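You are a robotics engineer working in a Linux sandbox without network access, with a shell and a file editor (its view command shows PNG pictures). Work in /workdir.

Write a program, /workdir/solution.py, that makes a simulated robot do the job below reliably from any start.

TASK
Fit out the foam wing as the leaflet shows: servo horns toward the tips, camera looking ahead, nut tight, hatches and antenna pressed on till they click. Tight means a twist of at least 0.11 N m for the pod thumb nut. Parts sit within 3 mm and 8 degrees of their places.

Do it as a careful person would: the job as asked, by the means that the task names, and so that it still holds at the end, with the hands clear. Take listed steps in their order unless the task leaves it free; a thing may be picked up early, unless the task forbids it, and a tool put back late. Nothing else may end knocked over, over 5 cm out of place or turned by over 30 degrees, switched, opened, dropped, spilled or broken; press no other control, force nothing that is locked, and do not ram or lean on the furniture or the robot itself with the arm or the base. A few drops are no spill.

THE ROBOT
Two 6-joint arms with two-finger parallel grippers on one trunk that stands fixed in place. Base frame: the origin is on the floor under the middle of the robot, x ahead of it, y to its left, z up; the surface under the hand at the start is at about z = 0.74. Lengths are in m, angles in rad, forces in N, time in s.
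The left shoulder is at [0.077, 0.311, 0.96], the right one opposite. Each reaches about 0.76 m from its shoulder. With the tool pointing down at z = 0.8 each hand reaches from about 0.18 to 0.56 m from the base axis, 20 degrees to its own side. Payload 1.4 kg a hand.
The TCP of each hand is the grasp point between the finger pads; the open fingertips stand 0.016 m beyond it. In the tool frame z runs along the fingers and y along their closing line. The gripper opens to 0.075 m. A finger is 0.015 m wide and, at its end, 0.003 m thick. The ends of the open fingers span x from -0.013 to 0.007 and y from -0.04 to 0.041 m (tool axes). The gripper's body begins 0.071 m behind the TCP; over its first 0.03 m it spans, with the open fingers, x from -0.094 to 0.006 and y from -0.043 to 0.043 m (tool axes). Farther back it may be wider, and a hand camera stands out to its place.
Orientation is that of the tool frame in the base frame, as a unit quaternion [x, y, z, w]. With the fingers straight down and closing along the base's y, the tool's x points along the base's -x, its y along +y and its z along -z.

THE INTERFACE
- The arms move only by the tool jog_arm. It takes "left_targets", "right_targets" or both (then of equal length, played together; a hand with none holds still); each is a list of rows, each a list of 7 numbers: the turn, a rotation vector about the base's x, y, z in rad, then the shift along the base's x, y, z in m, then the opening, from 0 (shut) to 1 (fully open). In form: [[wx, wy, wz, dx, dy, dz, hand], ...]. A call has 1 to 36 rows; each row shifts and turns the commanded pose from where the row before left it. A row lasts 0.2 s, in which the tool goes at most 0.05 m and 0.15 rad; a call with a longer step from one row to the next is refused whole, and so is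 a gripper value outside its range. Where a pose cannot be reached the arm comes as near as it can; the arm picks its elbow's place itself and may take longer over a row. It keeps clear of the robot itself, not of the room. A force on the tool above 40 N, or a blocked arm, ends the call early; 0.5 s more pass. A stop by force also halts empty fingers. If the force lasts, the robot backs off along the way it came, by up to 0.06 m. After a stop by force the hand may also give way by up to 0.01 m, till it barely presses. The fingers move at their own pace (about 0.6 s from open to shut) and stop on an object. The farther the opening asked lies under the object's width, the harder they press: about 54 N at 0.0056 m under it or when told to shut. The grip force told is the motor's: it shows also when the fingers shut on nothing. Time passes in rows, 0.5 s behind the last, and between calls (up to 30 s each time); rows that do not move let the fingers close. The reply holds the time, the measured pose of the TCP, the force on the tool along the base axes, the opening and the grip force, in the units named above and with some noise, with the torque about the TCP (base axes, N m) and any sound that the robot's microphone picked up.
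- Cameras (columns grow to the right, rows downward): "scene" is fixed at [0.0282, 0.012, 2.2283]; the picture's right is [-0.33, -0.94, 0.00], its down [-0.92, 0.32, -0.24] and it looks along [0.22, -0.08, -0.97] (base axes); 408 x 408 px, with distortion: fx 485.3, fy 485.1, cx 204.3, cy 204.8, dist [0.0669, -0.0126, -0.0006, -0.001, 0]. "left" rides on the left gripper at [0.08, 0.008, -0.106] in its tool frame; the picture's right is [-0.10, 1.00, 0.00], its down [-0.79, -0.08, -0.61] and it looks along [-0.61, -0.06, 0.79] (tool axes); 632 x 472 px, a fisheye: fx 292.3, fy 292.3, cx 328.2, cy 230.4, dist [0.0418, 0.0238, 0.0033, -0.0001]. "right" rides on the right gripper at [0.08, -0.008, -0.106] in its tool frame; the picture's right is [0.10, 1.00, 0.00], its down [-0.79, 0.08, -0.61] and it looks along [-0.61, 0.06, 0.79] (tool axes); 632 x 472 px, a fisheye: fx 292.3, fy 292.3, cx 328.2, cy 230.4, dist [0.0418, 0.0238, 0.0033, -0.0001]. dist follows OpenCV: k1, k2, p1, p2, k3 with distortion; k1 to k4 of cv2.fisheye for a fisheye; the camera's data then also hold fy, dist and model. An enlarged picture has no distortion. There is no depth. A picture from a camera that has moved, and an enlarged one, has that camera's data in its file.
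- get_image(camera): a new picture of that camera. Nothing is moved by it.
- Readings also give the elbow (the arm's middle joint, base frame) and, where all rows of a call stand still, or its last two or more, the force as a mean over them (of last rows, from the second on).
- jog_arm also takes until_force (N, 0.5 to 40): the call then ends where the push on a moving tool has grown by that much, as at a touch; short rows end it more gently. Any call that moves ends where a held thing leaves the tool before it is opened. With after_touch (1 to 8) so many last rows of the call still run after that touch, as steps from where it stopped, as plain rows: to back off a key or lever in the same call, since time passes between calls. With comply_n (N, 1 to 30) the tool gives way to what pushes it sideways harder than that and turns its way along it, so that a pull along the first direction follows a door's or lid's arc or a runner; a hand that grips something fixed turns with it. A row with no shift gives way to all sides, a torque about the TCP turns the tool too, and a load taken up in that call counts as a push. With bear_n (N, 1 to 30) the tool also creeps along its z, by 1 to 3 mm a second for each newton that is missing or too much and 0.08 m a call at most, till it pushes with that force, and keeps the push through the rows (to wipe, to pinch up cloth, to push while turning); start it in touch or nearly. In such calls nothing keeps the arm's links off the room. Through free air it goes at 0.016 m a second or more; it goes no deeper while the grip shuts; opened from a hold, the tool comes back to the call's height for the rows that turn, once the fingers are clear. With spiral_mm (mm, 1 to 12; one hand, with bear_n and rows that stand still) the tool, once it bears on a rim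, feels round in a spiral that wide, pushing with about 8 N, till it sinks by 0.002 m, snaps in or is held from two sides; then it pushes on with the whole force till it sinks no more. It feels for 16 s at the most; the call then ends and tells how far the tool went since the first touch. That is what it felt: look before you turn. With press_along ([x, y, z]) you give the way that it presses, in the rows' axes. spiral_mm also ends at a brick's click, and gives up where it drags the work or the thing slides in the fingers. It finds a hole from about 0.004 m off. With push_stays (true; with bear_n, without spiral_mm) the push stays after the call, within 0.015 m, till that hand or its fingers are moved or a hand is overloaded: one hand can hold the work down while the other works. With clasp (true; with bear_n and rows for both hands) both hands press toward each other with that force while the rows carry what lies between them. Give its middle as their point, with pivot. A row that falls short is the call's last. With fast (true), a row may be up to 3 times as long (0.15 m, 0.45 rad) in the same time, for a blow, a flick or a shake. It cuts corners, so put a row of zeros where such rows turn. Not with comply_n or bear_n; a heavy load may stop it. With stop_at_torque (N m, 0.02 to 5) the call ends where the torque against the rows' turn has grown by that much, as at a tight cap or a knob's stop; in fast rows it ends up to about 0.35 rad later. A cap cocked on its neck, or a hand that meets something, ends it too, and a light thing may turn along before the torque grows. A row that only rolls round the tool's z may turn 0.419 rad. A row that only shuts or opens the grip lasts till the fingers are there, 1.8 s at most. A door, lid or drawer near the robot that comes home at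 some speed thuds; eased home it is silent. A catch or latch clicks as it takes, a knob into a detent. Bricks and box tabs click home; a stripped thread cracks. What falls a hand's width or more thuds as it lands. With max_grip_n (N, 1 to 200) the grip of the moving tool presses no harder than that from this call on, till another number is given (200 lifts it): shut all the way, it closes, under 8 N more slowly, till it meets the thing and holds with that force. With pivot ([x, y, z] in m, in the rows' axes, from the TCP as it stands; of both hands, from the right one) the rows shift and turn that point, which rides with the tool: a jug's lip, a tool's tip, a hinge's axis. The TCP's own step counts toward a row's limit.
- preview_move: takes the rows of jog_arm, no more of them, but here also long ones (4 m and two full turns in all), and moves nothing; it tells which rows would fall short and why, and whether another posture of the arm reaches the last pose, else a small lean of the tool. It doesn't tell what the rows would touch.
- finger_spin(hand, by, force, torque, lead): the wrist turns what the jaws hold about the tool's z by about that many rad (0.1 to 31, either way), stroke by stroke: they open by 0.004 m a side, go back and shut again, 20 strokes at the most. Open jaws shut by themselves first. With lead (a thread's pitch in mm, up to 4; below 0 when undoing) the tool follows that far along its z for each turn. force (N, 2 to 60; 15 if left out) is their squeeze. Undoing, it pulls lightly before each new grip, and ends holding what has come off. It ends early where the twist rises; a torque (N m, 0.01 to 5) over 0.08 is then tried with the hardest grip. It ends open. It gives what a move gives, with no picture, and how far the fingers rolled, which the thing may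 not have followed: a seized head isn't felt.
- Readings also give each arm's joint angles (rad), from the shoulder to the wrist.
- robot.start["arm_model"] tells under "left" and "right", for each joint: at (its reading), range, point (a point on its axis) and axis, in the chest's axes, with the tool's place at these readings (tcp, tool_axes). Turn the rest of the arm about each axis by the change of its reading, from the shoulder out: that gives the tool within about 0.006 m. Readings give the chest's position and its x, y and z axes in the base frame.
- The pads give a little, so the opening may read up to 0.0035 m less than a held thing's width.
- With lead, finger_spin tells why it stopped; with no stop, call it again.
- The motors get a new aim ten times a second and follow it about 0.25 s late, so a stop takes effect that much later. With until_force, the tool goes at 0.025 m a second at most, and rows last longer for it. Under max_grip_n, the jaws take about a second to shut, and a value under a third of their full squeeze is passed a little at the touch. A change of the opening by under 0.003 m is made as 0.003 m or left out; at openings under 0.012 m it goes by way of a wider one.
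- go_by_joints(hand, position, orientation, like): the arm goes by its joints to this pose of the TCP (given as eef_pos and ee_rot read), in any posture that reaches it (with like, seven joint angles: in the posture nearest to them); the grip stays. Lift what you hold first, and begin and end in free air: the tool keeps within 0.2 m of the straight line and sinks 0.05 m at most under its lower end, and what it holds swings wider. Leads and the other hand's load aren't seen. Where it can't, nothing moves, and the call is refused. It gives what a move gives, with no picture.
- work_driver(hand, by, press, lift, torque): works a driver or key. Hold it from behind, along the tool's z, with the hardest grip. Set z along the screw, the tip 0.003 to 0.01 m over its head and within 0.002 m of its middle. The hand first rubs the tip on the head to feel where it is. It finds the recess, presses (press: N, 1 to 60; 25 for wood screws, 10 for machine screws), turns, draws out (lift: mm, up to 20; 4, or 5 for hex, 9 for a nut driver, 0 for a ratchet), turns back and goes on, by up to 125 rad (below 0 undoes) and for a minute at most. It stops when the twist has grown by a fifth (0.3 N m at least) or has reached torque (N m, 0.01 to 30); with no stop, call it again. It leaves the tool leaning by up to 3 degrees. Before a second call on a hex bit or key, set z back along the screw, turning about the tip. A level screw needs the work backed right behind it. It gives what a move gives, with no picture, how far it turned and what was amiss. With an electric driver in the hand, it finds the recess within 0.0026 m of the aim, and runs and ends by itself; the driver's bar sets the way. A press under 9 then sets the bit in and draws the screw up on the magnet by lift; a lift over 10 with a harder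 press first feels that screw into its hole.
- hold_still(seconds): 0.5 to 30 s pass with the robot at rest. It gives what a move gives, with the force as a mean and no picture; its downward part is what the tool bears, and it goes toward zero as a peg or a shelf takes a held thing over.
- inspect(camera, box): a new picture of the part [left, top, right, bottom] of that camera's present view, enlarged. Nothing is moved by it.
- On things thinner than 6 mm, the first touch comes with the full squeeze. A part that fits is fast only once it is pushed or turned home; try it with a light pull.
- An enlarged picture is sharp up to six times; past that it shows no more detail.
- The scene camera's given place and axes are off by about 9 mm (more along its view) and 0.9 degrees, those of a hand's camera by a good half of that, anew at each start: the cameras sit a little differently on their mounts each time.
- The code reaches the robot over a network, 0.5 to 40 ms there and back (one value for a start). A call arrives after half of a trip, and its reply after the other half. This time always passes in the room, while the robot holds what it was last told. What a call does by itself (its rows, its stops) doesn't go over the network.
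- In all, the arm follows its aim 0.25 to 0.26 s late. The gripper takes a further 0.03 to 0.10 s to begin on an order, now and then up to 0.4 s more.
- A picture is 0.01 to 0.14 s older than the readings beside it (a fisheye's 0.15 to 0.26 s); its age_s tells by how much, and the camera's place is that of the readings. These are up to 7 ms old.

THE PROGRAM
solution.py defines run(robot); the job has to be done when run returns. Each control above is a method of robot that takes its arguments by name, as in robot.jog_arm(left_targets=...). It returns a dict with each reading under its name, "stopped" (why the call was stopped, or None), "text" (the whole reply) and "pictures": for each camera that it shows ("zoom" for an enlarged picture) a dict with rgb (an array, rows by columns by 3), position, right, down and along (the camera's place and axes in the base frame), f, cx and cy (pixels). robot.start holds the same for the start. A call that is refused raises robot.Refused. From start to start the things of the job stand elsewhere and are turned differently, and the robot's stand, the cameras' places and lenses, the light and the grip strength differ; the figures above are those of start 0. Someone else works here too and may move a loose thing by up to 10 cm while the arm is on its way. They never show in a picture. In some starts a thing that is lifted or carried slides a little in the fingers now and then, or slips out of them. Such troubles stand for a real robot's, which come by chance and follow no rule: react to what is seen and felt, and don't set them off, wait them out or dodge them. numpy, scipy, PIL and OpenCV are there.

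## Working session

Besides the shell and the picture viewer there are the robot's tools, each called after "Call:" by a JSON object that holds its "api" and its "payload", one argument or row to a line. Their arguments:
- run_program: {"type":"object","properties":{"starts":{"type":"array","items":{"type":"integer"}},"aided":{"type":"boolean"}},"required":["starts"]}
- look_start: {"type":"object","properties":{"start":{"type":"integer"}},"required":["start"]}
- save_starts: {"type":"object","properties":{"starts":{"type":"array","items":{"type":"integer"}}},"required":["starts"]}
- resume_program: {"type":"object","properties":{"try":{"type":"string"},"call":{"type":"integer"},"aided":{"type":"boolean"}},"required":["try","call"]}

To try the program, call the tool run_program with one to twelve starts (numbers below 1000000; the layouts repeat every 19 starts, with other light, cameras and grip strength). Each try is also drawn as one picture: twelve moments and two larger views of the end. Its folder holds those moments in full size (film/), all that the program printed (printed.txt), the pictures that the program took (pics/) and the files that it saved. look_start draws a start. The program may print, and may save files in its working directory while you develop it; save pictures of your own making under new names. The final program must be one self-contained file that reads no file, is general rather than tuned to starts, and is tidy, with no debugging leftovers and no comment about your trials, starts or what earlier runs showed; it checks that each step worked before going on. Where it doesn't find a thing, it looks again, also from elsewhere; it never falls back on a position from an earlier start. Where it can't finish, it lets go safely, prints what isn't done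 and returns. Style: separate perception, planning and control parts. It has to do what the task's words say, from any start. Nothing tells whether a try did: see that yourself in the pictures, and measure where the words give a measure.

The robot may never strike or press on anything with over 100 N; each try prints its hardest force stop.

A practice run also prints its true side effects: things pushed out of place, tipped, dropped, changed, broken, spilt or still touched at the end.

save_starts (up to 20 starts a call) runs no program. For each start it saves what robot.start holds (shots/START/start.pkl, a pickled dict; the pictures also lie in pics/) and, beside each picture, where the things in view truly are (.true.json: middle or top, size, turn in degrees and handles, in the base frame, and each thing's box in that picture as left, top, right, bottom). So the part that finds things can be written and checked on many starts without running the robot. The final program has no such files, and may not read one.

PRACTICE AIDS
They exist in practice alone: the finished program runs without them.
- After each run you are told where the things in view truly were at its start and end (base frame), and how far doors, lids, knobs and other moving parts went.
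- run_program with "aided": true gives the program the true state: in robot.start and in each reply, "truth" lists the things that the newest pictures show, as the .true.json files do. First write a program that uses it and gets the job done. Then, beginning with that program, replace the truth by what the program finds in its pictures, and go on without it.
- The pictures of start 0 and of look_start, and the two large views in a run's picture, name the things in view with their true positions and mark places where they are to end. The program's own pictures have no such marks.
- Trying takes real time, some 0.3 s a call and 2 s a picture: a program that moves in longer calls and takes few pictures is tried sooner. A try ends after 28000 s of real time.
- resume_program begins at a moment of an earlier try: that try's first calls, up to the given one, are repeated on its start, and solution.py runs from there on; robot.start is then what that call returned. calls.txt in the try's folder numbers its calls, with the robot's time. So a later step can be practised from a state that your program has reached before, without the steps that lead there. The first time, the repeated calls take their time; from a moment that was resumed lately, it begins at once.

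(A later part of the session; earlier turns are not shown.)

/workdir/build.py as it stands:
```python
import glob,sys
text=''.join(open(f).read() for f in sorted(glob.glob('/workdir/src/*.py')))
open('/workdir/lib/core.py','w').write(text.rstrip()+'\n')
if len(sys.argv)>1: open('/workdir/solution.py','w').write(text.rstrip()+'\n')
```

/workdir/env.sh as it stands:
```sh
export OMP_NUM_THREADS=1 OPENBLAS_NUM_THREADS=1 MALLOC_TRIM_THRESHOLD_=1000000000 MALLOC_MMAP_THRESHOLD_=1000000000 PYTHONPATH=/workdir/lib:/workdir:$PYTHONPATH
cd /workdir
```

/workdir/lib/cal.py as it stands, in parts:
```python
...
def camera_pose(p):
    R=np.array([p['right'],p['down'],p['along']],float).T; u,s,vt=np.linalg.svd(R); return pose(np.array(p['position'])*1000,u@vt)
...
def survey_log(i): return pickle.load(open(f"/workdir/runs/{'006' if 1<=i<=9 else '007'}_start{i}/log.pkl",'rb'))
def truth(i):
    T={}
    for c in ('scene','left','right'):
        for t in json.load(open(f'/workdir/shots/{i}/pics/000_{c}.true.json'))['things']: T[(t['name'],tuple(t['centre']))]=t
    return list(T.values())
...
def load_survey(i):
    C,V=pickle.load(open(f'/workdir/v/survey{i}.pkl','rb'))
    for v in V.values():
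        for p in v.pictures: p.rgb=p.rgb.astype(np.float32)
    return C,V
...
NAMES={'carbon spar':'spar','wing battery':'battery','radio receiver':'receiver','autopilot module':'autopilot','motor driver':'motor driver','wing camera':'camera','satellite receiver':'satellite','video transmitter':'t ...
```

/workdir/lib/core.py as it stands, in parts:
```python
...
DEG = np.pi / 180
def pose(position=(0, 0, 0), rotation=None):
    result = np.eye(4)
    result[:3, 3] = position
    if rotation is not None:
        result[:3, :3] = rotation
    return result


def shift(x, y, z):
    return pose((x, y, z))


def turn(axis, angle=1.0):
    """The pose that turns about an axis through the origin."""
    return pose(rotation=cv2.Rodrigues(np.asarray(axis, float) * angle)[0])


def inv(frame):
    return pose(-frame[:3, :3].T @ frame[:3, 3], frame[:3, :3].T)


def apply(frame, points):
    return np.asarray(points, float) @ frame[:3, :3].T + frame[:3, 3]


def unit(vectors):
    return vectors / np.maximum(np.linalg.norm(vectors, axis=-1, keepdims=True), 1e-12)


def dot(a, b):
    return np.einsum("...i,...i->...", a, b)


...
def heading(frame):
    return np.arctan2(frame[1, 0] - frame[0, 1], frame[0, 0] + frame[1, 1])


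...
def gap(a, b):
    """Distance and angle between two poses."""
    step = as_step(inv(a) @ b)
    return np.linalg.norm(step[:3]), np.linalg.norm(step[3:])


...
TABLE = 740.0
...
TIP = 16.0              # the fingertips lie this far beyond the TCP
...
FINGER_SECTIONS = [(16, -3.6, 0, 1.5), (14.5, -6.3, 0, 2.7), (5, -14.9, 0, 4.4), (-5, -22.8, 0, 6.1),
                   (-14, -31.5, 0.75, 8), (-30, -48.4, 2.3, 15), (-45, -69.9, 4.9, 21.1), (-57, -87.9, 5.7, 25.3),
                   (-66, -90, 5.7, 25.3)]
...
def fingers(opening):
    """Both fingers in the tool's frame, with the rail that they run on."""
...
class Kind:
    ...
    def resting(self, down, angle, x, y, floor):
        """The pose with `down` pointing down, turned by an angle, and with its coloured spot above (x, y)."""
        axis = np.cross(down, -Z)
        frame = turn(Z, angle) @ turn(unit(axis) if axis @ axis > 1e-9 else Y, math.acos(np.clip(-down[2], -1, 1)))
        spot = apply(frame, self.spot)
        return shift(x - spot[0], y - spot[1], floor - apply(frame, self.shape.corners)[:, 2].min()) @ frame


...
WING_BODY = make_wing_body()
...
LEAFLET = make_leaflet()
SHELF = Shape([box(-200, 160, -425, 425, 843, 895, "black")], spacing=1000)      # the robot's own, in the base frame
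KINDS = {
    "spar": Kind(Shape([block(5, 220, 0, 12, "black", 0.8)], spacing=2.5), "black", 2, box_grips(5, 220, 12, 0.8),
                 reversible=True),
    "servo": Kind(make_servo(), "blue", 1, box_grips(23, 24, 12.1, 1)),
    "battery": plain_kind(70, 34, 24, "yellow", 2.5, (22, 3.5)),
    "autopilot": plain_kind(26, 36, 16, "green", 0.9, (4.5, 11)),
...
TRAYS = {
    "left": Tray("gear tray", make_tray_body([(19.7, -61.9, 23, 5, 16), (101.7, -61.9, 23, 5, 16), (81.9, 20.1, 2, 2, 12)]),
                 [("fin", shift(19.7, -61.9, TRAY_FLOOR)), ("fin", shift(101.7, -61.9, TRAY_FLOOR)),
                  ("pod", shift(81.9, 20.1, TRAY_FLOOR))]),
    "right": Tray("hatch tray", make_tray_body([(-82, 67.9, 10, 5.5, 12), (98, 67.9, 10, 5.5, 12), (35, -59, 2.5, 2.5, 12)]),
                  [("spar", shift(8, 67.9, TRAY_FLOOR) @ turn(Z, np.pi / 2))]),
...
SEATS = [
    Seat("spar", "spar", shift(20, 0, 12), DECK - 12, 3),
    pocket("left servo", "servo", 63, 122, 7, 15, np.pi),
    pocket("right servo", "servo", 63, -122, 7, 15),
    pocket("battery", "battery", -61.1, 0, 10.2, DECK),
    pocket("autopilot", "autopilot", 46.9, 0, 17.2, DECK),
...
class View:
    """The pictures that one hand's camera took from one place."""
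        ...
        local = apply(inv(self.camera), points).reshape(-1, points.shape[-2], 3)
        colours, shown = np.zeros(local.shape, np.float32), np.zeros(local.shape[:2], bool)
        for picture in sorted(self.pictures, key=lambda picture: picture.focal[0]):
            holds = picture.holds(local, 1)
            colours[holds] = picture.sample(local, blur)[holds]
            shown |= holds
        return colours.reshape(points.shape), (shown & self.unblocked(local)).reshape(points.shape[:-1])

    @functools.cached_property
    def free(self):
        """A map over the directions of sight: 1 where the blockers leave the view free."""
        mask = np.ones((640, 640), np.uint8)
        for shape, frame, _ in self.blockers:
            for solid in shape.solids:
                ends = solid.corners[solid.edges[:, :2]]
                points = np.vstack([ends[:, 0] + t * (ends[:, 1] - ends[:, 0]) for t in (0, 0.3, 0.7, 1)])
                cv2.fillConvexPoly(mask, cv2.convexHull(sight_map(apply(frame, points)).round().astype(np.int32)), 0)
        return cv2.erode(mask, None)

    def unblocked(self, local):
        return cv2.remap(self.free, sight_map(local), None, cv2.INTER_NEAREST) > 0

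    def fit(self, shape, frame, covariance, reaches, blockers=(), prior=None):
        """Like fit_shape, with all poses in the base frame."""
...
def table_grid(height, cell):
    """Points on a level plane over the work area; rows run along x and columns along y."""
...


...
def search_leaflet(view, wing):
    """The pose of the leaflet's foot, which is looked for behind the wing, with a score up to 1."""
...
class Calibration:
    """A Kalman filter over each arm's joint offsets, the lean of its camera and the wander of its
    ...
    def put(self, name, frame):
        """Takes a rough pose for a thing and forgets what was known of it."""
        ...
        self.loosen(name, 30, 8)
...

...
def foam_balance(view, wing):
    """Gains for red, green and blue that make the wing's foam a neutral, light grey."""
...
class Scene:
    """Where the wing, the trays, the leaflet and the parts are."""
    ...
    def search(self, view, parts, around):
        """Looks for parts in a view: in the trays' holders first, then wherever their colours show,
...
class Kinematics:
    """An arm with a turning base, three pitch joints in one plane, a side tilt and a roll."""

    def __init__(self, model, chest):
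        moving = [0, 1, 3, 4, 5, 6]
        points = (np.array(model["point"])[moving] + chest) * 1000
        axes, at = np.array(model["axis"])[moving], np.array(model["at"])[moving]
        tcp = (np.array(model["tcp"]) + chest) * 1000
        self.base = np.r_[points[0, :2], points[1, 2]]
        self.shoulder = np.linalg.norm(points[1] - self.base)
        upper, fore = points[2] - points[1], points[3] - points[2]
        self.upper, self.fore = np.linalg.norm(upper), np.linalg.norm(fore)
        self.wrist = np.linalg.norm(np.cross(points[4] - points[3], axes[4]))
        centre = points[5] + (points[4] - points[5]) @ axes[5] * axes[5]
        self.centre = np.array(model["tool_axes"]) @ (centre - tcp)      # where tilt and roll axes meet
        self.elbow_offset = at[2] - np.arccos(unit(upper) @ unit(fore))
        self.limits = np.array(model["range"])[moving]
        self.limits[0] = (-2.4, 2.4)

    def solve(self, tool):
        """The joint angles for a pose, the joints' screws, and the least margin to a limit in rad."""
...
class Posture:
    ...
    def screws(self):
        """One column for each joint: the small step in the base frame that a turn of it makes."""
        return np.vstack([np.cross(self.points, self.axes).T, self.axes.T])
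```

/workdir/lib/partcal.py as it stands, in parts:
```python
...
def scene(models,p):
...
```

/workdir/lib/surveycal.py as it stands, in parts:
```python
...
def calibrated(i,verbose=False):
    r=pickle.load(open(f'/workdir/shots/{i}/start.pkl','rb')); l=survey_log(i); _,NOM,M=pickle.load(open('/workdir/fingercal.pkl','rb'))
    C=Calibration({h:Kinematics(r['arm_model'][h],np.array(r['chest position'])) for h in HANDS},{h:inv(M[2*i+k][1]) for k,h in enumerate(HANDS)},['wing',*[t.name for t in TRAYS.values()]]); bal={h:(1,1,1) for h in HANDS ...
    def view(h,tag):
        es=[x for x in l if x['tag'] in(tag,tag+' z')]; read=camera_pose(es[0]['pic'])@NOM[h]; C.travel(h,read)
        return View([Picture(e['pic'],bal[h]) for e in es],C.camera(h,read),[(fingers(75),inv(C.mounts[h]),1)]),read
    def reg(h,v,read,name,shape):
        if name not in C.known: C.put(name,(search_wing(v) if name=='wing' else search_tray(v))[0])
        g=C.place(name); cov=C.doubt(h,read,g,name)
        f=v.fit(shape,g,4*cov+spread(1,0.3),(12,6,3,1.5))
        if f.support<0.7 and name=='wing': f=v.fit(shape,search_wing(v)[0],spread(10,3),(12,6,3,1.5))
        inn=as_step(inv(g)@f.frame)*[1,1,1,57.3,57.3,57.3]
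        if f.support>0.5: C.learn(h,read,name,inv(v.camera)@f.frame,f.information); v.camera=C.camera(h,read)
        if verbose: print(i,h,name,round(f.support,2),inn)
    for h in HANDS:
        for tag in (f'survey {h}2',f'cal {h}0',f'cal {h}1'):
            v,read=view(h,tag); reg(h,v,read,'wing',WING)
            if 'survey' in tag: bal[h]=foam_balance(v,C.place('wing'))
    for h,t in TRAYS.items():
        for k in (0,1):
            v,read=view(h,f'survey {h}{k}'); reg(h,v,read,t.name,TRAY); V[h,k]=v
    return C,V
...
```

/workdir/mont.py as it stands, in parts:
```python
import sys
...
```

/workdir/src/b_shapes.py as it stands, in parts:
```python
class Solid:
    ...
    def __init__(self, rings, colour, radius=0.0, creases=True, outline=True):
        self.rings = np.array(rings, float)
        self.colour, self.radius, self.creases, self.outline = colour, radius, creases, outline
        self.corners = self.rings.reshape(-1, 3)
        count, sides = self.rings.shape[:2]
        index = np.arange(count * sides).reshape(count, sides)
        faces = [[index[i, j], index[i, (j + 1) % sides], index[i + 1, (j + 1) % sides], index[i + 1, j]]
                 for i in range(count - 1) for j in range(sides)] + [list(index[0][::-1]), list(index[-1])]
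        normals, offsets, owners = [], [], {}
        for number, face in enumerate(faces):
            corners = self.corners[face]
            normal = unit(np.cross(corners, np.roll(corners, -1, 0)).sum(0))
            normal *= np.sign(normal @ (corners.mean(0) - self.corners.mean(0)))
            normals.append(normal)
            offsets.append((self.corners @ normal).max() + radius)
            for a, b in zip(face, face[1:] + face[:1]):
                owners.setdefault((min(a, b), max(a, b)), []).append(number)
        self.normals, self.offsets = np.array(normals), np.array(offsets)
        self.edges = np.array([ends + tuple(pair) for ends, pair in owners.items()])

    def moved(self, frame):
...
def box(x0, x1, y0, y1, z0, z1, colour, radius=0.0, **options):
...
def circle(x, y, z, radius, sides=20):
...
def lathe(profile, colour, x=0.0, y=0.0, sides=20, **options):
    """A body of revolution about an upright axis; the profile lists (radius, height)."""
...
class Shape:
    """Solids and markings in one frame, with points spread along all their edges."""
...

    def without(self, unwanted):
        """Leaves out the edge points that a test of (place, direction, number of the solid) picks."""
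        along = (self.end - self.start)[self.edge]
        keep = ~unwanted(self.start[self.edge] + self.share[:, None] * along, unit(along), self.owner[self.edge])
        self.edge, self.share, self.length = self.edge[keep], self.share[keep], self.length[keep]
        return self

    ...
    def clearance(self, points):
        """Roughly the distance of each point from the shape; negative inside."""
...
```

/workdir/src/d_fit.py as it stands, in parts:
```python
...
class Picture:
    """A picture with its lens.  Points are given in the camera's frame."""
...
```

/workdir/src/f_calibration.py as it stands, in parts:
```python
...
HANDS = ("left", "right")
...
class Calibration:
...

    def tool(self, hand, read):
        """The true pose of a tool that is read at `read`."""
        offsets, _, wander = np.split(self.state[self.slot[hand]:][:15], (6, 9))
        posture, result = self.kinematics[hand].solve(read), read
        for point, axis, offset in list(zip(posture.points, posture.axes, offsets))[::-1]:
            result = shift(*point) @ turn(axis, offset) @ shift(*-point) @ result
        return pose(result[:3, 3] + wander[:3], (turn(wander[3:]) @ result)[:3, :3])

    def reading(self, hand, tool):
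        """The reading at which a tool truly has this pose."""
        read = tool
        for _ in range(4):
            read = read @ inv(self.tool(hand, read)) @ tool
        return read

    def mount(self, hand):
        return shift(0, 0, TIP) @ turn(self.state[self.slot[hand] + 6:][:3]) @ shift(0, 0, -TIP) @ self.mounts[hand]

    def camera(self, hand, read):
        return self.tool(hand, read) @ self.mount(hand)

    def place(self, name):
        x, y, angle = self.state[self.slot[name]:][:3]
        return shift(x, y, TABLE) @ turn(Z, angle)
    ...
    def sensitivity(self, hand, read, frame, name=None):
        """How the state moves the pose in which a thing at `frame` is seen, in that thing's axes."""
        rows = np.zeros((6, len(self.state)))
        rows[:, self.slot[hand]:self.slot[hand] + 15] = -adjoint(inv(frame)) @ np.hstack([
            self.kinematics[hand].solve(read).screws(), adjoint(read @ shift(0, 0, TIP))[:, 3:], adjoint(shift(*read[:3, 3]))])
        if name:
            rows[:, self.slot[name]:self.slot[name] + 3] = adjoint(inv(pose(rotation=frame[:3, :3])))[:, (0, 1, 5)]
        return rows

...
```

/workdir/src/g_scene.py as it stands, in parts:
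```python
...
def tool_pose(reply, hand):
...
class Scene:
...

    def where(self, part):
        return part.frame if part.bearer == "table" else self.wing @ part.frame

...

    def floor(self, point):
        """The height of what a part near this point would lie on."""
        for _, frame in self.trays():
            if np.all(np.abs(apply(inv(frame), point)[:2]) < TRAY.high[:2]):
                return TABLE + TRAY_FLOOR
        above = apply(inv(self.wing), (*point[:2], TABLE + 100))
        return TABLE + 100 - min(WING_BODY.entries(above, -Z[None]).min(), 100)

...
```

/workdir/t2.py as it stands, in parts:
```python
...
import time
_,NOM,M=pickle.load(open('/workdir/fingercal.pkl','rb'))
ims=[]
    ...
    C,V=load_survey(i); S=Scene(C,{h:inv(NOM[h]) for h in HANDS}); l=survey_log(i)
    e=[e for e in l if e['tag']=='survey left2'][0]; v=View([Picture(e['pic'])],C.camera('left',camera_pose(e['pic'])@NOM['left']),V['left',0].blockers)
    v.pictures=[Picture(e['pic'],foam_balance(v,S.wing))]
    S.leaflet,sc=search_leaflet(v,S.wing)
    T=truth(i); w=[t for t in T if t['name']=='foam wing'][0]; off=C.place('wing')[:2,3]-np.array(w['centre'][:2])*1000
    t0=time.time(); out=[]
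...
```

```bash
cd /workdir; source env.sh; cat > src/h_arm.py <<'E'
# ======================================================================================
# Planning: what an arm can reach and what it would touch
# ======================================================================================

DOWNWARD = pose(rotation=np.diag([-1.0, 1, -1]))


class Kinematics:
    """An arm with a turning base, three pitch joints in one plane, a side tilt and a roll.
    The methods also take stacks of poses or of joint angles."""

    def __init__(self, model, chest):
        moving = [0, 1, 3, 4, 5, 6]
        points = (np.array(model["point"])[moving] + chest) * 1000
        axes, at = np.array(model["axis"])[moving], np.array(model["at"])[moving]
        tcp = (np.array(model["tcp"]) + chest) * 1000
        self.base = np.r_[points[0, :2], points[1, 2]]
        self.shoulder = np.linalg.norm(points[1] - self.base)
        upper, fore = points[2] - points[1], points[3] - points[2]
        self.upper, self.fore = np.linalg.norm(upper), np.linalg.norm(fore)
        self.wrist = np.linalg.norm(np.cross(points[4] - points[3], axes[4]))
        centre = points[5] + (points[4] - points[5]) @ axes[5] * axes[5]
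        self.centre = np.array(model["tool_axes"]) @ (centre - tcp)      # where tilt and roll axes meet
        self.elbow_offset = at[2] - np.arccos(unit(upper) @ unit(fore))
        self.limits = np.array(model["range"])[moving]
        self.limits[0], self.limits[2, 0] = (-2.4, 2.4), self.elbow_offset + 0.2

    def angles(self, tool):
        """The joint angles for a pose.  Where that is too far away, the elbow is straight."""
        centre = tool[..., :3, 3] + tool[..., :3, :3] @ self.centre - self.base
        yaw = np.arctan2(centre[..., 1], centre[..., 0])
        out, side = level_axes(yaw)
        pitch = np.arctan2(dot(tool[..., :3, 2], out), tool[..., 2, 2]) % (2 * np.pi)
        radial = dot(centre, out) - self.shoulder - self.wrist * np.sin(pitch)
        height = centre[..., 2] - self.wrist * np.cos(pitch)
        cosine = (radial ** 2 + height ** 2 - self.upper ** 2 - self.fore ** 2) / (2 * self.upper * self.fore)
        bend = np.arccos(np.clip(cosine, -1, 1))
        lift = np.arctan2(radial, height) - np.arctan2(self.fore * np.sin(bend), self.upper + self.fore * np.cos(bend))
        elbow, tilt_axis = bend + self.elbow_offset, leaning(out, pitch + np.pi / 2)
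        return np.stack([yaw, lift, elbow, pitch - lift - elbow, np.arccos(np.clip(dot(tool[..., :3, 2], side), -1, 1)),
                         -np.arctan2(dot(tool[..., :3, 1], tilt_axis), dot(tool[..., :3, 0], tilt_axis))], -1)

    def margin(self, angles):
        return np.minimum(angles - self.limits[:, 0], self.limits[:, 1] - angles).min(-1)

    def joints(self, angles):
        """A point on each joint's axis, and the axes."""
        yaw, lift, bend, wrist, tilt, _ = np.moveaxis(angles, -1, 0)
        out, side = level_axes(yaw)
        pitch = lift + bend + wrist
        shoulder = self.base + self.shoulder * out
        elbow = shoulder + self.upper * leaning(out, lift)
        wrist = elbow + self.fore * leaning(out, lift + bend - self.elbow_offset)
        centre = wrist + self.wrist * leaning(out, pitch)
        roll_axis = np.sin(tilt)[..., None] * leaning(out, pitch) + np.cos(tilt)[..., None] * side
        return (np.stack([self.base + 0 * out, shoulder, elbow, wrist, centre, centre], -2),
                np.stack([Z + 0 * out, side, side, side, leaning(out, pitch + np.pi / 2), roll_axis], -2))

    def tool(self, angles):
        points, axes = self.joints(angles)
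        z, roll = axes[..., 5, :], angles[..., 5:]
        x = np.cos(roll) * axes[..., 4, :] + np.sin(roll) * np.cross(z, axes[..., 4, :])
        result = np.zeros(angles.shape[:-1] + (4, 4)) + np.eye(4)
        result[..., :3, :3] = np.stack([x, np.cross(z, x), z], -1)
        result[..., :3, 3] = points[..., 5, :] - result[..., :3, :3] @ self.centre
        return result

    def screws(self, tool):
        """One column for each joint: the small step in the base frame that a turn of it makes."""
        points, axes = self.joints(self.angles(tool))
        return np.vstack([np.cross(points, axes).T, axes.T])

    def links(self, tool):
        """Centres of spheres of LINK_RADIUS that cover the forearm and the wrist."""
        points, _ = self.joints(self.angles(tool))
        return np.array([[1, 0, 0], [0.75, 0.25, 0], [0.5, 0.5, 0], [0.25, 0.75, 0], [0, 1, 0], [0, 0, 1]]) @ points[..., 2:5, :]


def level_axes(yaw):
    cosine, sine = np.cos(yaw), np.sin(yaw)
    return np.stack([cosine, sine, 0 * yaw], -1), np.stack([-sine, cosine, 0 * yaw], -1)


def leaning(out, angle):
    """The direction that leans from upright toward `out` by an angle."""
    return np.sin(angle)[..., None] * out + np.cos(angle)[..., None] * Z


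LINK_RADIUS = 48.0


@functools.lru_cache(maxsize=64)
def hand_spheres(opening):
    """Rows of (x, y, z, radius) in the tool's frame that cover the fingers, the gripper and its camera."""
    sections, rows = np.array(FINGER_SECTIONS)[::-1].T, []
    for z in (16, 14.5, 12, 9, 5, 0, -5, -12, -20, -30, -42, -55):
        back, inner, outer = (np.interp(z, sections[0], column) for column in sections[1:])
        for x in np.linspace(back, 4 if z == TIP else 5.6, math.ceil((5.6 - back) / (3.5 if z >= 5 else 9)) + 1):
            rows += [(x, sign * (opening / 2 + y), z, 0) for y in (inner, outer) for sign in (1, -1)]
    rows += [(x, y, -82, 22) for x in (-78, -44, -10) for y in (-44, -15, 15, 44)]
    rows += [(-44, 0, z, 42) for z in (-125, -160)] + [(88, 0, -116, 30), (45, 0, -128, 22), (10, 0, -135, 22)]
    return np.array(rows)


def carried(tools, points):
    """Points of the tool's frame in the base frame, for a stack of poses."""
    return points @ np.swapaxes(tools[..., :3, :3], -1, -2) + tools[..., None, :3, 3]


def arm_obstacles(kinematics, tool, opening):
    """An arm as a list of (shape, pose)."""
    return [(fingers(round(opening)), tool), (HAND_BACK, tool)] + [(LINK, shift(*centre)) for centre in kinematics.links(tool)]


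HAND_BACK = Shape([box(-82, -6, -38, 38, -200, -101, "black"), box(-6, 112, -24, 24, -150, -92, "black")], spacing=1000)
LINK = Shape([lathe([(28, -46), (48, -20), (48, 20), (28, 46)], "black", sides=8)], spacing=1000)


class Obstacles:
    """The table and some shapes on or over it."""

    def __init__(self, things):
        self.things = list(things)

    def plus(self, things):
        return Obstacles(self.things + list(things))

    def room(self, centres, radii, enough):
        """For each set of spheres in a stack, the least gap to anything, up to `enough`."""
        points, radii = centres.reshape(-1, 3), np.broadcast_to(radii, centres.shape[:-1]).ravel()
        room = np.minimum(points[:, 2] - radii - TABLE, enough)
        low, high = points - (radii + enough)[:, None], points + (radii + enough)[:, None]
        lowest, highest = low.min(0), high.max(0)
        for shape, frame in self.things:
            corners = apply(frame, shape.corners)
            if np.any(corners.min(0) > highest) or np.any(corners.max(0) < lowest):
                continue
            near = np.flatnonzero(low[:, 2] < corners[:, 2].max())
            near = near[np.all((low[near] < corners.max(0)) & (high[near] > corners.min(0)), 1)]
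            local = apply(inv(frame), points[near])
            for solid in shape.solids:
                outside = np.maximum(solid.low - local, local - solid.high).max(1)
                close = np.flatnonzero(outside - radii[near] < room[near])
                distance = np.maximum((local[close] @ solid.normals.T - solid.offsets).max(1), outside[close])
                room[near[close]] = np.minimum(room[near[close]], distance - radii[near[close]])
        return room.reshape(centres.shape[:-1]).min(-1)

    def room_for_arm(self, kinematics, tools, opening, enough, load=None):
        """The same for an arm in a stack of poses; `load` is the (shape, pose in the tool) of what it holds."""
        spheres = hand_spheres(round(opening, 1))
        if load:
            spheres = np.vstack([spheres, np.pad(apply(load[1], load[0].skin), ((0, 0), (0, 1)))])
        centres = np.concatenate([carried(tools, spheres[:, :3]), kinematics.links(tools)], -2)
        return self.room(centres, np.r_[spheres[:, 3], [LINK_RADIUS] * 6], enough)


E
cat > src/i_plan.py <<'E'
# ======================================================================================
# Planning: grasps, ways to bring a part to its seat, routes and viewpoints
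# ======================================================================================

RAISES = np.array([0, 4, 9, 16, 26, 40.0])      # heights over a grasp at which the hand must be free
LEAST_ROOM = 1.2
LEAST_MARGIN = 0.07


@dataclass
class Grasps:
    """Poses of the tool in a part's frame that share their orientation, each with a cost."""
    tools: np.ndarray
    costs: np.ndarray
    width: float


def grasps_toward(kind, grip, closing, approach):
    """Grasps of a pair of faces from one direction, at several places and depths."""
    rotation = np.array([np.cross(closing, approach), closing, approach]).T
    size = np.array(grip.high, float) - grip.low
    narrow = np.sort(np.delete(size, grip.axis))[0]
    spans = [[low + length / 2] if axis == grip.axis else np.arange(low + 0.25, low + length, 0.5)
             for axis, (low, length) in enumerate(zip(grip.low, size))]
    face = np.stack(np.meshgrid(*spans), -1).reshape(-1, 3) @ rotation
    sections, spare = np.array(FINGER_SECTIONS)[::-1].T, max(np.ptp(face[:, 0]) - 11, 0) / 2
    tools, costs = [], []
    for aside in np.linspace(-spare, spare, 2 * min(math.ceil(spare / 4), 3) + 1) + face[:, 0].mean():
        x = face[:, 0] - aside - 1
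        first = face[np.abs(x + 1) < 4, 2].min()
        for bite in (3, 4.5, 6, 8, 11, 15):
            z = face[:, 2] - first - bite + TIP
            held = face[(z < TIP) & (z > -5) & (x < 5) & (x > np.interp(z, sections[0], sections[1]))]
            depth = min(len(held) / 4 / min(narrow, 12), bite)
            if depth > 2.4:
                lever = np.linalg.norm((held.mean(0) - kind.centre @ rotation)[::2])
                tools.append(pose(rotation @ (aside + 1, face[0, 1], first + bite - TIP), rotation))
                costs.append(0.6 * (5 / depth) ** 2 + lever / kind.shape.extent * 0.5)
    free = kind.shape.clearance(carried(np.array(tools), hand_spheres(size[grip.axis] + 1)[:, :3]).reshape(-1, 3))
    free = (free.reshape(len(tools), -1) - hand_spheres(0)[:, 3]).min(1) > 0
    order = [number for number in np.argsort(costs) if free[number]]
    return Grasps(np.array(tools)[order], np.array(costs)[order], size[grip.axis]) if order else None


@functools.lru_cache(maxsize=None)
def grasp_families(name):
    """All grasps of a kind of part, less those that only repeat another one by its symmetry."""
    kind, families = KINDS[name], []
    for grip, sign, angle in itertools.product(kind.grips, (1, -1), np.arange(24) * 15 * DEG):
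        closing = sign * np.eye(3)[grip.axis]
        approach = turn(closing, angle)[:3, :3] @ np.roll(closing, 1)
        repeats = any(np.allclose((symmetry @ family.tools[0])[:3, 1:3].T, (closing, approach), atol=0.01)
                      for symmetry in kind.symmetries[1:] for family in families)
        if not repeats and (family := grasps_toward(kind, grip, closing, approach)):
            families.append(family)
    return families


def raised(tools, heights, way=Z):
    """The poses moved along a direction by each of the heights; this adds an axis to the stack."""
    result = np.repeat(tools[..., None, :, :], len(heights), -3)
    result[..., :3, 3] += np.outer(heights, way)
    return result


def way_out(tool):
    """The steepest direction in which open fingers slide off a part."""
    return unit(Z - tool[2, 1] * tool[:3, 1])


@dataclass
class Hold:
    """How a hand takes or leaves a part at one place."""
    hand: str
    frame: np.ndarray       # the part's pose
    symmetry: np.ndarray    # the turn of the part that the grasp refers to
    grasp: np.ndarray
    width: float
    opening: float
    short: float = 0.0      # how far over its pose the part is let go

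    @property
    def tool(self):
        return shift(0, 0, self.short) @ self.frame @ self.symmetry @ self.grasp


@dataclass
class Carry:
    """One way of a part: to its seat, to a stop on the table, or into the other hand."""
    cost: float = np.inf
    take: Hold = None
    leave: Hold = None
    goal: str = "seat"


class Site:
    """Rates the grasps with which a hand can take or leave a part in a given pose."""

    def __init__(self, calibration, hand, name, frame, obstacles, taking, spare=0.0):
        self.calibration, self.hand, self.frame = calibration, hand, frame
        self.obstacles, self.taking, self.spare = obstacles, taking, spare
        self.kind, self.families, self.rated = KINDS[name], grasp_families(name), {}
        frames = frame @ np.array(self.kind.symmetries)
        self.bounds = self.reach_cost(frames[:, None] @ np.array([family.tools[0] for family in self.families]), 0.1)
        self.bound = self.bounds.min(0)

    def reach_cost(self, tools, leniency=0.0):
        margin = self.calibration.margin(self.hand, raised(tools, RAISES[[0, -1]])).min(-1) + leniency
        tilt, skew_grip = np.arccos(np.clip(-tools[..., 2, 2], -1, 1)), np.abs(tools[..., 2, 1])
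        cost = 0.8 * (tilt / (45 * DEG)) ** 2 + 4 * np.maximum(0.3 - margin, 0) + 2 * skew_grip
        return np.where((margin > LEAST_MARGIN) & (skew_grip < 0.6) & (tilt < 80 * DEG), cost, np.inf)

    def options(self, width):
        """The (opening, height of letting go, cost) to choose from."""
        if self.taking:
            return [(max(width + 2 * slack, 12), 0, 0) for slack in (4.5, 2.8)]
        return [(max(width + 4, 12), short, 0.12 * short) for short in np.linspace(0, self.spare, 1 + math.ceil(self.spare / 1.8))]

    def rate(self, number):
        """For each grasp of a family its cost here and the hold that has this cost."""
        if number not in self.rated:
            family = self.families[number]
            costs, holds = np.full(len(family.tools), np.inf), [None] * len(family.tools)
            for index in np.argsort(self.bounds[:, number])[:8]:
                if self.bounds[index, number] + 0.3 >= costs.min():
                    break
                symmetry = self.kind.symmetries[index]
                for opening, short, extra in self.options(family.width):
                    tools = shift(0, 0, short) @ self.frame @ symmetry @ family.tools
                    cost = self.reach_cost(tools) + extra
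                    cost[cost < costs] += self.room_cost(tools[cost < costs], opening, family.width)
                    for better in np.flatnonzero(cost < costs):
                        costs[better] = cost[better]
                        holds[better] = Hold(self.hand, self.frame, symmetry, family.tools[better], family.width, opening, short)
            self.rated[number] = costs, holds
        return self.rated[number]

    def room_cost(self, tools, opening, width):
        if not len(tools):
            return 0
        kinematics = self.calibration.kinematics[self.hand]
        room = self.obstacles.room_for_arm(kinematics, tools, opening, 4)
        if (free := room > LEAST_ROOM).any():
            sweep = raised(tools[free], RAISES[1:], way_out(tools[0]))
            room[free] = np.minimum(room[free], self.obstacles.room_for_arm(kinematics, sweep, opening, 4).min(-1))
        room = np.minimum(room, (opening - width) / 2) if self.taking else room
        return np.where(room > LEAST_ROOM, (4 - room) ** 2 / 7, np.inf)

    def least(self, number):
        return (self.rate(number)[0] + self.families[number].costs).min()


def best_carry(source, target, limit=np.inf):
    """The cheapest carry from one site to another that costs less than `limit`."""
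    best = Carry(limit)
    bounds = source.bound + target.bound + [family.costs[0] for family in source.families]
    for number in np.argsort(bounds):
        if bounds[number] >= best.cost:
            break
        if source.least(number) + target.bound[number] < best.cost:
            (take_costs, takes), (leave_costs, leaves) = source.rate(number), target.rate(number)
            costs = take_costs + leave_costs + source.families[number].costs
            if costs.min() < best.cost:
                best = Carry(costs.min(), takes[costs.argmin()], leaves[costs.argmin()])
    return best if best.take else Carry()


def cheapest(carries):
    return min(carries, key=lambda carry: carry.cost, default=Carry())


class Planner:
    """Chooses hands, grasps, stops and routes for the scene as it is known."""
    DETOUR = 2.5        # what setting a part down or handing it over costs

    def __init__(self, scene):
        self.scene, self.calibration = scene, scene.calibration

    def obstacles(self, *left_out):
        return Obstacles(self.scene.furniture() + self.scene.lying(*left_out))

    def seat_sites(self, part, seat, wing=None):
        wing = self.scene.wing if wing is None else wing
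        moved = wing @ inv(self.scene.wing)
        aboard = [WING_BODY] + [other.kind.shape for other in self.scene.parts if other.seat]
        obstacles = Obstacles((shape, moved @ frame if shape in aboard and self.scene.over_wing(frame) else frame)
                              for shape, frame in self.obstacles(part).things)
        return {hand: Site(self.calibration, hand, part.name, wing @ seat.frame, obstacles, False, seat.spare) for hand in HANDS}

    def plan(self, part, seat):
        """The first carry of the cheapest way to bring a lying part to its seat."""
        obstacles = self.obstacles(part)
        sources = {hand: Site(self.calibration, hand, part.name, self.scene.where(part), obstacles, True) for hand in HANDS}
        targets = self.seat_sites(part, seat)
        best = cheapest(best_carry(sources[hand], targets[hand]) for hand in HANDS)
        if best.cost > 2 * self.DETOUR:
            detour = self.by_way_of_table if part.kind.stands else self.by_way_of_hand
            best = cheapest([best, detour(part, sources, targets, best.cost - self.DETOUR)])
        return best

    def free_spots(self, part, obstacles):
        """Places on the table between the things, where both arms reach well."""
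        corners = np.vstack([apply(frame, shape.corners) for shape, frame in self.scene.furniture() if shape is not SHELF])
        hull = ConvexHull(corners[corners[:, 2] < TABLE + 30, :2]).equations
        spots = table_grid(TABLE + 0.0, 15).reshape(-1, 3)
        spots = spots[(spots[:, :2] @ hull[:, :2].T + hull[:, 2]).max(1) < 10]
        radius = np.linalg.norm((part.kind.shape.corners - part.kind.spot)[:, :2], axis=1).max() + 12
        rings = np.vstack([circle(0, 0, 6, share * radius, 16) for share in (0.3, 0.65, 1)])
        spots = spots[obstacles.room(spots[:, None] + rings, 0, 5) > 4.9]
        reach = np.max([np.linalg.norm(spots - kinematics.base, axis=1) for kinematics in self.calibration.kinematics.values()], 0)
        chosen = []
        for spot in spots[np.argsort(reach + 3 * np.maximum(270 - spots[:, 0], 0))]:
            if len(chosen) < 8 and all(np.linalg.norm(spot - other) > 55 for other in chosen):
                chosen.append(spot)
        return chosen

    def by_way_of_table(self, part, sources, targets, limit):
        """A carry to a stop on the table from which one more carry leads to the seat."""
        kind, obstacles, stops = part.kind, self.obstacles(part), []
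        least = {site: np.array([site.least(number) if bound < 6 else np.inf for number, bound in enumerate(site.bound)])
                 for site in (*sources.values(), *targets.values())}
        for spot, down in itertools.product(self.free_spots(part, obstacles), kind.rests):
            for angle in np.arange(0, 360 / (kind.turns if abs(down[2]) > 0.99 else 1), 22.5) * DEG:
                frame = kind.resting(down, angle, *spot)
                sites = {hand: Site(self.calibration, hand, part.name, frame, obstacles, False) for hand in HANDS}
                bound = sum(min((least[ends[hand]] + sites[hand].bound).min() for hand in HANDS) for ends in (sources, targets))
                stops.append((bound + (0 if down[2] < -0.99 else 0.5) + (3 if kind.rolls(down) == "up" else 0), sites))
        best = Carry(limit)
        for bound, sites in sorted(stops, key=lambda stop: stop[0])[:25]:
            if bound + 0.4 >= best.cost:
                break
            first = cheapest(best_carry(sources[hand], sites[hand]) for hand in HANDS)
            second = cheapest(best_carry(Site(self.calibration, hand, part.name, sites[hand].frame, obstacles, True), targets[hand],
                                         best.cost - first.cost) for hand in HANDS if first.take)
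            if first.cost + second.cost < best.cost:
                best = Carry(first.cost + second.cost, first.take, first.leave, "table")
        return Carry(best.cost + self.DETOUR, best.take, best.leave, "table") if best.take else Carry()

    def by_way_of_hand(self, part, sources, targets, limit):
        return Carry()


E
python3 - <<'E'
s=open('src/f_calibration.py').read()
old=s[s.index('    def tool(self, hand, read):'):s.index('    def mount(self, hand):')]
new='''    def tool(self, hand, read):
        """The true pose of a tool that is read at `read`; this may be a stack of poses."""
        offsets, _, wander = np.split(self.state[self.slot[hand]:][:15], (6, 9))
        kinematics = self.kinematics[hand]
        angles = kinematics.angles(read)
        result = kinematics.tool(angles + offsets) @ np.linalg.inv(kinematics.tool(angles)) @ read
        result[..., :3, :3] = turn(wander[3:])[:3, :3] @ result[..., :3, :3]
        result[..., :3, 3] += wander[:3]
        return result

    def reading(self, hand, tool):
        """The reading at which a tool truly has this pose."""
        read = tool
        for _ in range(5):
            read = read @ np.linalg.inv(self.tool(hand, read)) @ tool
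        return read

    def margin(self, hand, tool):
        """How far, in rad, the joints are from their limits when the tool truly has this pose."""
        angles = self.kinematics[hand].angles(tool)
        return np.minimum(*(self.kinematics[hand].margin(angles - share * self.state[self.slot[hand]:][:6]) for share in (0, 1)))

'''
s=s.replace(old,new).replace("self.kinematics[hand].solve(read).screws()","self.kinematics[hand].screws(read)")
open('src/f_calibration.py','w').write(s)
s=open('src/b_shapes.py').read()
s=s.replace("""        self.normals, self.offsets = np.array(normals), np.array(offsets)
""","""        self.normals, self.offsets = np.array(normals), np.array(offsets)
        self.low, self.high = self.corners.min(0) - radius, self.corners.max(0) + radius
""")
s=s.replace('''    def without(self, unwanted):''','''    @functools.cached_property
    def skin(self):
        """A thin spread of points over the corners and the edges."""
        ends = np.vstack([solid.corners[solid.edges[:, :2]] for solid in self.solids])
        points = np.vstack([self.corners] + [ends[:, 0] + share * (ends[:, 1] - ends[:, 0]) for share in np.arange(1, 8) / 8])
        return points[np.unique(np.round(points / 6), axis=0, return_index=True)[1]]

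    def without(self, unwanted):''')
open('src/b_shapes.py','w').write(s)
s=open('src/i_plan.py').read()
old=s[s.index('    def seat_sites('):s.index('    def plan(self')]
new='''    def seat_sites(self, part, seat, wing=None):
        """The sites of a seat for both hands, with the wing where it is or in the given pose."""
        wing = self.scene.wing if wing is None else wing
        obstacles = Obstacles(self.scene.furniture(wing) + self.scene.lying(part, wing=wing))
        return {hand: Site(self.calibration, hand, part.name, wing @ seat.frame, obstacles, False, seat.spare) for hand in HANDS}

'''
s=s.replace(old,new).replace(''' + (3 if kind.rolls(down) == "up" else 0)''','')
open('src/i_plan.py','w').write(s)
s=open('src/g_scene.py').read()
old=s[s.index('    def where(self, part)'):s.index('    def floor(self')]
new='''    def where(self, part, wing=None):
        return part.frame if part.bearer == "table" else (self.wing if wing is None else wing) @ part.frame

    def load(self, hand):
        return next((part for part in self.parts if part.bearer == hand), None)

    def lying(self, *left_out, wing=None):
        """The (shape, pose) of the parts that lie about or sit in the wing."""
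        return [(part.kind.shape, self.where(part, wing)) for part in self.parts
                if part.bearer in ("table", "wing") and part not in left_out]

    def trays(self):
        return [(tray, self.calibration.place(tray.name)) for tray in TRAYS.values() if tray.name in self.calibration.known]

    def furniture(self, wing=None):
        """The (shape, pose) of all that is not a part."""
        things = [(SHELF, np.eye(4))] + [(tray.body, frame) for tray, frame in self.trays()]
        things += [(WING_BODY, self.wing if wing is None else wing)] if "wing" in self.calibration.known else []
        return things + ([(LEAFLET, self.leaflet)] if self.leaflet is not None else [])

'''
s=s.replace(old,new)
open('src/g_scene.py','w').write(s)
E
python3 build.py
cat > t6.py <<'E'
from cal import *
import time
r=pickle.load(open('shots/0/start.pkl','rb')); K={h:Kinematics(r['arm_model'][h],np.array(r['chest position'])) for h in HANDS}
for e in survey_log(3)[::9]:
    h=e['hand']; T=tool_pose(e['r'],h); q=K[h].angles(T); print(h,q,np.delete(e['r'][h+'_joint angles'],2),np.array(gap(K[h].tool(q),T)))
for n in KINDS:
    t=time.time(); F=grasp_families(n); print(n,len(F),max(len(f.tools) for f in F),'%.1fs'%(time.time()-t),len(KINDS[n].rests),len(KINDS[n].shape.skin))
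E
python3 t6.py
```

```text
right [-0.57  0.18  1.67  1.29  1.57 -0.57] [-0.57  0.18  1.67  1.29  1.57 -0.57] [0. 0.]
right [ 0.34  0.23  2.05  0.86  1.57 -1.39] [ 0.34  0.23  2.05  0.87  1.57 -1.39] [0. 0.]
left [-0.83  0.84  0.77  1.54  1.58 -0.82] [0.83 0.84 0.77 1.54 1.56 0.82] [0. 0.]
left [-0.54  1.08  0.56  1.35  1.49 -0.58] [0.54 1.08 0.56 1.35 1.66 0.58] [0. 0.]
spar 36 42 1.0s 2 20
servo 140 30 1.8s 6 48
battery 72 42 1.5s 4 76
autopilot 72 42 1.2s 4 48
receiver 72 35 1.0s 4 28
motor driver 72 42 1.0s 4 36
transmitter 36 30 1.4s 3 47
satellite 24 30 1.4s 3 60
pod 36 29 0.6s 4 137
nut 12 6 1.1s 2 37
tail hatch 24 42 0.4s 2 104
nose hatch 24 42 0.5s 2 120
antenna 24 18 1.2s 3 67
camera 48 15 0.4s 6 90
fin 100 42 1.8s 3 48
```

```bash
cd /workdir; source env.sh
cat > lib/truthscene.py <<'E'
from cal import *
import os
def frame_of(t,kind):
    K=KINDS[kind]; f=turn(Z,(t['yaw']+90)*DEG)
    if t['tilt']>60: f=f@turn(Y,np.pi/2)
    c=apply(f,K.shape.middle); return shift(t['centre'][0]*1000-c[0],t['centre'][1]*1000-c[1],t['foot_top_z'][0]*1000-apply(f,K.shape.corners)[:,2].min())@f
def extras(i):
    fn=f'/workdir/v/extra{i}.pkl'
    if not os.path.exists(fn):
        _,NOM,M=pickle.load(open('/workdir/fingercal.pkl','rb'))
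        C,V=load_survey(i); S=Scene(C,{h:inv(NOM[h]) for h in HANDS}); l=survey_log(i)
        e=[e for e in l if e['tag']=='survey left2'][0]; v=View([Picture(e['pic'])],C.camera('left',camera_pose(e['pic'])@NOM['left']),V['left',0].blockers)
        v.pictures=[Picture(e['pic'],foam_balance(v,S.wing))]
        S.leaflet,sc=search_leaflet(v,S.wing)
        parts=[p for p in S.parts if p.name in('spar','nut','antenna','tail hatch','nose hatch')]
        for k in (0,1): S.search(V['right',k],parts,C.place('hatch tray')[:3,3])
        pickle.dump((S.wing,S.leaflet,{p.name:p.frame for p in parts},C.place('hatch tray')),open(fn,'wb'))
    return pickle.load(open(fn,'rb'))
def truth_scene(i):
    r=pickle.load(open(f'/workdir/shots/{i}/start.pkl','rb')); T=truth(i)
    C=Calibration({h:Kinematics(r['arm_model'][h],np.array(r['chest position'])) for h in HANDS},{h:np.eye(4) for h in HANDS},['wing',*[t.name for t in TRAYS.values()]])
    _,NOM,M=pickle.load(open('/workdir/fingercal.pkl','rb')); C.mounts={h:inv(NOM[h]) for h in HANDS}
    S=Scene(C,C.mounts); wing,leaf,found,htray=extras(i)
    w=[t for t in T if t['name']=='foam wing'][0]; C.put('wing',shift(w['centre'][0]*1000,w['centre'][1]*1000,740)@turn(Z,(w['yaw']+90)*DEG))
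    S.leaflet=S.wing@inv(wing)@leaf
    for t in T:
        k=NAMES.get(t['name'])
        p=next((p for p in S.parts if p.name==k and p.bearer is None),None)
        if p: p.bearer,p.frame,p.score='table',frame_of(t,k),1
    fins=sorted([p for p in S.parts if p.name=='fin' and p.bearer],key=lambda p:p.frame[0,3]); C.put('gear tray',fins[0].frame@inv(TRAYS['left'].holders[0][1]))
    if len(fins)<2: p=[p for p in S.parts if p.name=='fin'][1]; p.bearer,p.frame='table',C.place('gear tray')@TRAYS['left'].holders[1][1]
    sp=S.parts[0]; f=sp.frame@inv(TRAYS['right'].holders[0][1]); C.put('hatch tray',f if abs(heading(f))<1.5 else sp.frame@turn(Z,np.pi)@inv(TRAYS['right'].holders[0][1]))
    for p in S.parts:
        if p.bearer is None and found.get(p.name) is not None:
            f=C.place('hatch tray')@inv(htray)@found[p.name]; p.bearer,p.frame='table',f
            low=apply(f,p.kind.shape.corners)[:,2].min()
            if low<740: p.frame=shift(0,0,740-low)@f
    return S
E
cat > t6.py <<'E'
from truthscene import *
import time
def tl(h): return '%.0f'%(np.arccos(-h.tool[2,2])/DEG)
for i in map(int,sys.argv[1:]):
    S=truth_scene(i); P=Planner(S); out=[]; t0=time.time()
    for seat in SEATS:
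        parts=[p for p in S.parts if p.name==seat.kind and not p.seat and p.bearer]
        if not parts: out.append(seat.name[:8]+' absent'); continue
        msg=seat.name.replace('left ','L').replace('right ','R')[:7]+':'
        for leg in range(3):
            c,part=min(((P.plan(p,seat),p) for p in parts),key=lambda e:e[0].cost); parts=[part]
            if not c.take: msg+='NONE'; break
            msg+=f"{c.take.hand[0].upper()}{tl(c.take)}/{tl(c.leave)}" + (f"s{c.leave.short:.0f}" if c.leave.short else '')
            if c.goal=='seat': msg+=f'({c.cost:.1f})'; break
            msg+='>'; part.frame=c.leave.frame
        part.bearer,part.frame,part.seat='wing',seat.frame,seat; out.append(msg)
    print(i,'%.0fs'%(time.time()-t0),' '.join(out),flush=True)
E
(timeout 560 python3 t6.py 0 1 3 4 6 > v/o0.txt 2>&1 &  timeout 560 python3 t6.py 8 10 11 14 17 > v/o1.txt 2>&1; wait); cat v/o0.txt v/o1.txt
```

```text
0 36s spar:R0/0s3(1.4) Lservo:L0/0s4(3.0) Rservo:R15/15s4(3.5) battery:L15/15s5(1.2) autopil:L30/30s4(1.9) radio r:L15/15s4(1.4) motor d:R30/30s4(2.6) video t:L30/30s2(5.2) satelli:L0/0s2(1.1) motor p:L45/45(1.9) thumb n:R0/0s3(0.9) tail ha:R0/0(0.4) nose ha:R0/0(0.2) antenna:R41/45(3.1) camera:L0/0>L0/0(1.1) Lfin:L0/0(0.2) Rfin:R60/60(3.6)
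1 24s spar:R0/0s3(1.4) Lservo:L0/0s4(2.7) Rservo:L0/0>R0/0s4(1.5) battery:L0/0s4(0.9) autopil:L15/15s4(1.3) radio r:L0/0s4(1.3) motor d:L30/30s4(2.6) video t:L15/15s2(3.8) satelli:L0/0s2(1.1) motor p:L30/30(1.7) thumb n:R6/15(1.7) tail ha:R0/0(0.7) nose ha:R0/0(0.2) antenna:R39/60(3.0) camera:L0/0>R15/15s4(1.5) Lfin:L0/0(0.2) Rfin:NONE
3 31s spar:R0/0s3(1.4) Lservo:L15/15s4(3.2) Rservo:R30/30s4(3.0) battery:L15/15s5(1.2) autopil:L45/45s4(3.2) radio r:L30/30s4(2.2) motor d:L30/30>R15/15s4(2.0) video t:L15/15>R15/15s2(2.2) satelli:L15/15s2(1.5) motor p:NONE thumb n:R15/15(1.1) tail ha:R15/15(0.7) nose ha:R0/0(0.2) antenna:R31/60(4.0) camera:L15/15(1.1) Lfin:L15/15(0.4) Rfin:NONE
4 34s spar:R0/0s3(1.4) Lservo:L0/0s4(2.4) Rservo:L0/0>R0/0s4(1.5) battery:L0/0s4(0.9) autopil:L30/30s4(1.9) radio r:L15/15s4(1.4) motor d:NONE video t:L0/0>R15/15s2(2.2) satelli:L0/0s2(1.1) motor p:L45/45(1.7) thumb n:R16/15(1.2) tail ha:R0/0(0.6) nose ha:R0/0(0.2) antenna:R26/60(2.3) camera:L0/0(0.5) Lfin:L0/0(0.2) Rfin:NONE
6 16s spar:R15/15s3(2.1) Lservo:L15/15s4(2.7) Rservo:L0/0>R15/15s4(1.8) battery:L0/0s4(0.9) autopil:L30/30s4(2.0) radio r:L15/15s4(1.4) motor d:L30/30s4(3.5) video t:L0/0>R0/0s2(2.5) satelli:L0/0s2(1.1) motor p:L45/45(1.7) thumb n:R30/30s2(2.3) tail ha:R15/15(0.9) nose ha:R0/0(0.2) antenna:R40/45(2.2) camera:L0/0(0.5) Lfin:L15/15(0.4) Rfin:NONE
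8 36s spar:R15/15s3(2.1) Lservo:L15/15s4(1.8) Rservo:L0/0>R15/15s4(1.8) battery:L0/0s4(1.1) autopil:L30/30s4(1.9) radio r:L15/15s4(1.4) motor d:L30/30s4(3.8) video t:L0/0>R0/0s2(2.5) satelli:L0/0s2(1.1) motor p:L45/45(1.8) thumb n:R30/30s2(2.4) tail ha:R30/30(1.3) nose ha:R0/0(0.2) antenna:R27/60(3.7) camera absent Lfin:L15/15(0.4) Rfin:NONE
10 39s spar:R0/0s3(1.4) Lservo:R0/0s4(2.1) Rservo:R45/45s4(4.0) battery:L0/0s4(1.2) autopil:L15/15s4(1.3) radio r:L15/15s4(1.4) motor d:L0/0>R0/0s4(1.4) video t:L0/0>R15/15s2(2.2) satelli:L0/0s2(1.1) motor p:L45/45(1.7) thumb n:R4/15(1.3) tail ha:R0/0(0.4) nose ha:R15/15(0.5) antenna:R10/11>R25/60(2.4) camera:L0/0>L15/15s4(2.2) Lfin:L0/0(0.2) Rfin:R45/45(1.8)
11 29s spar:R0/0s3(2.8) Lservo:L15/15s4(1.4) Rservo:NONE battery:L30/30s2(1.5) autopil:L0/0s4(0.9) radio r:NONE motor d:L30/30>L0/0s4(1.4) video t:L15/15s2(2.7) satelli:L0/0s2(1.1) motor p:L0/0(0.1) thumb n:R2/15(1.2) tail ha:R0/0(0.4) nose ha:R15/15(0.7) antenna:R40/45(2.2) camera:NONE Lfin:L0/0(0.2) Rfin:L30/30(1.0)
14 67s spar:R0/0s3(1.5) Lservo:R15/15s4(2.7) Rservo:L30/30>R15/15s4(1.8) battery:L30/30>L0/0s4(1.0) autopil:L15/15s4(1.3) radio r:NONE motor d:L15/15s4(2.0) video t:L15/15s2(3.9) satelli:L0/0s2(1.1) motor p:L30/30(0.8) thumb n:R0/0(1.3) tail ha:R0/0(0.7) nose ha:R15/15(0.4) antenna:R10/11>L40/45(2.2) camera:L0/0>L15/15s4(1.9) Lfin:L0/0(0.2) Rfin:R30/30(1.2)
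17 42s spar:R0/0s3(1.4) Lservo:L0/0>R0/0s4(1.5) Rservo:R0/0s4(1.5) battery:L15/15s5(1.2) autopil:L30/30s4(1.9) radio r:R15/15s4(1.4) motor d:R15/15s4(2.0) video t:L0/0>R15/15s2(2.2) satelli:L15/15s2(1.5) motor p:L0/0>R0/0(0.1) thumb n:R1/0(0.6) tail ha:R15/15(0.7) nose ha:R0/0(0.2) antenna:R40/45(2.2) camera:L15/15(2.7) Lfin:L0/0(0.2) Rfin:R30/30(1.0)
```

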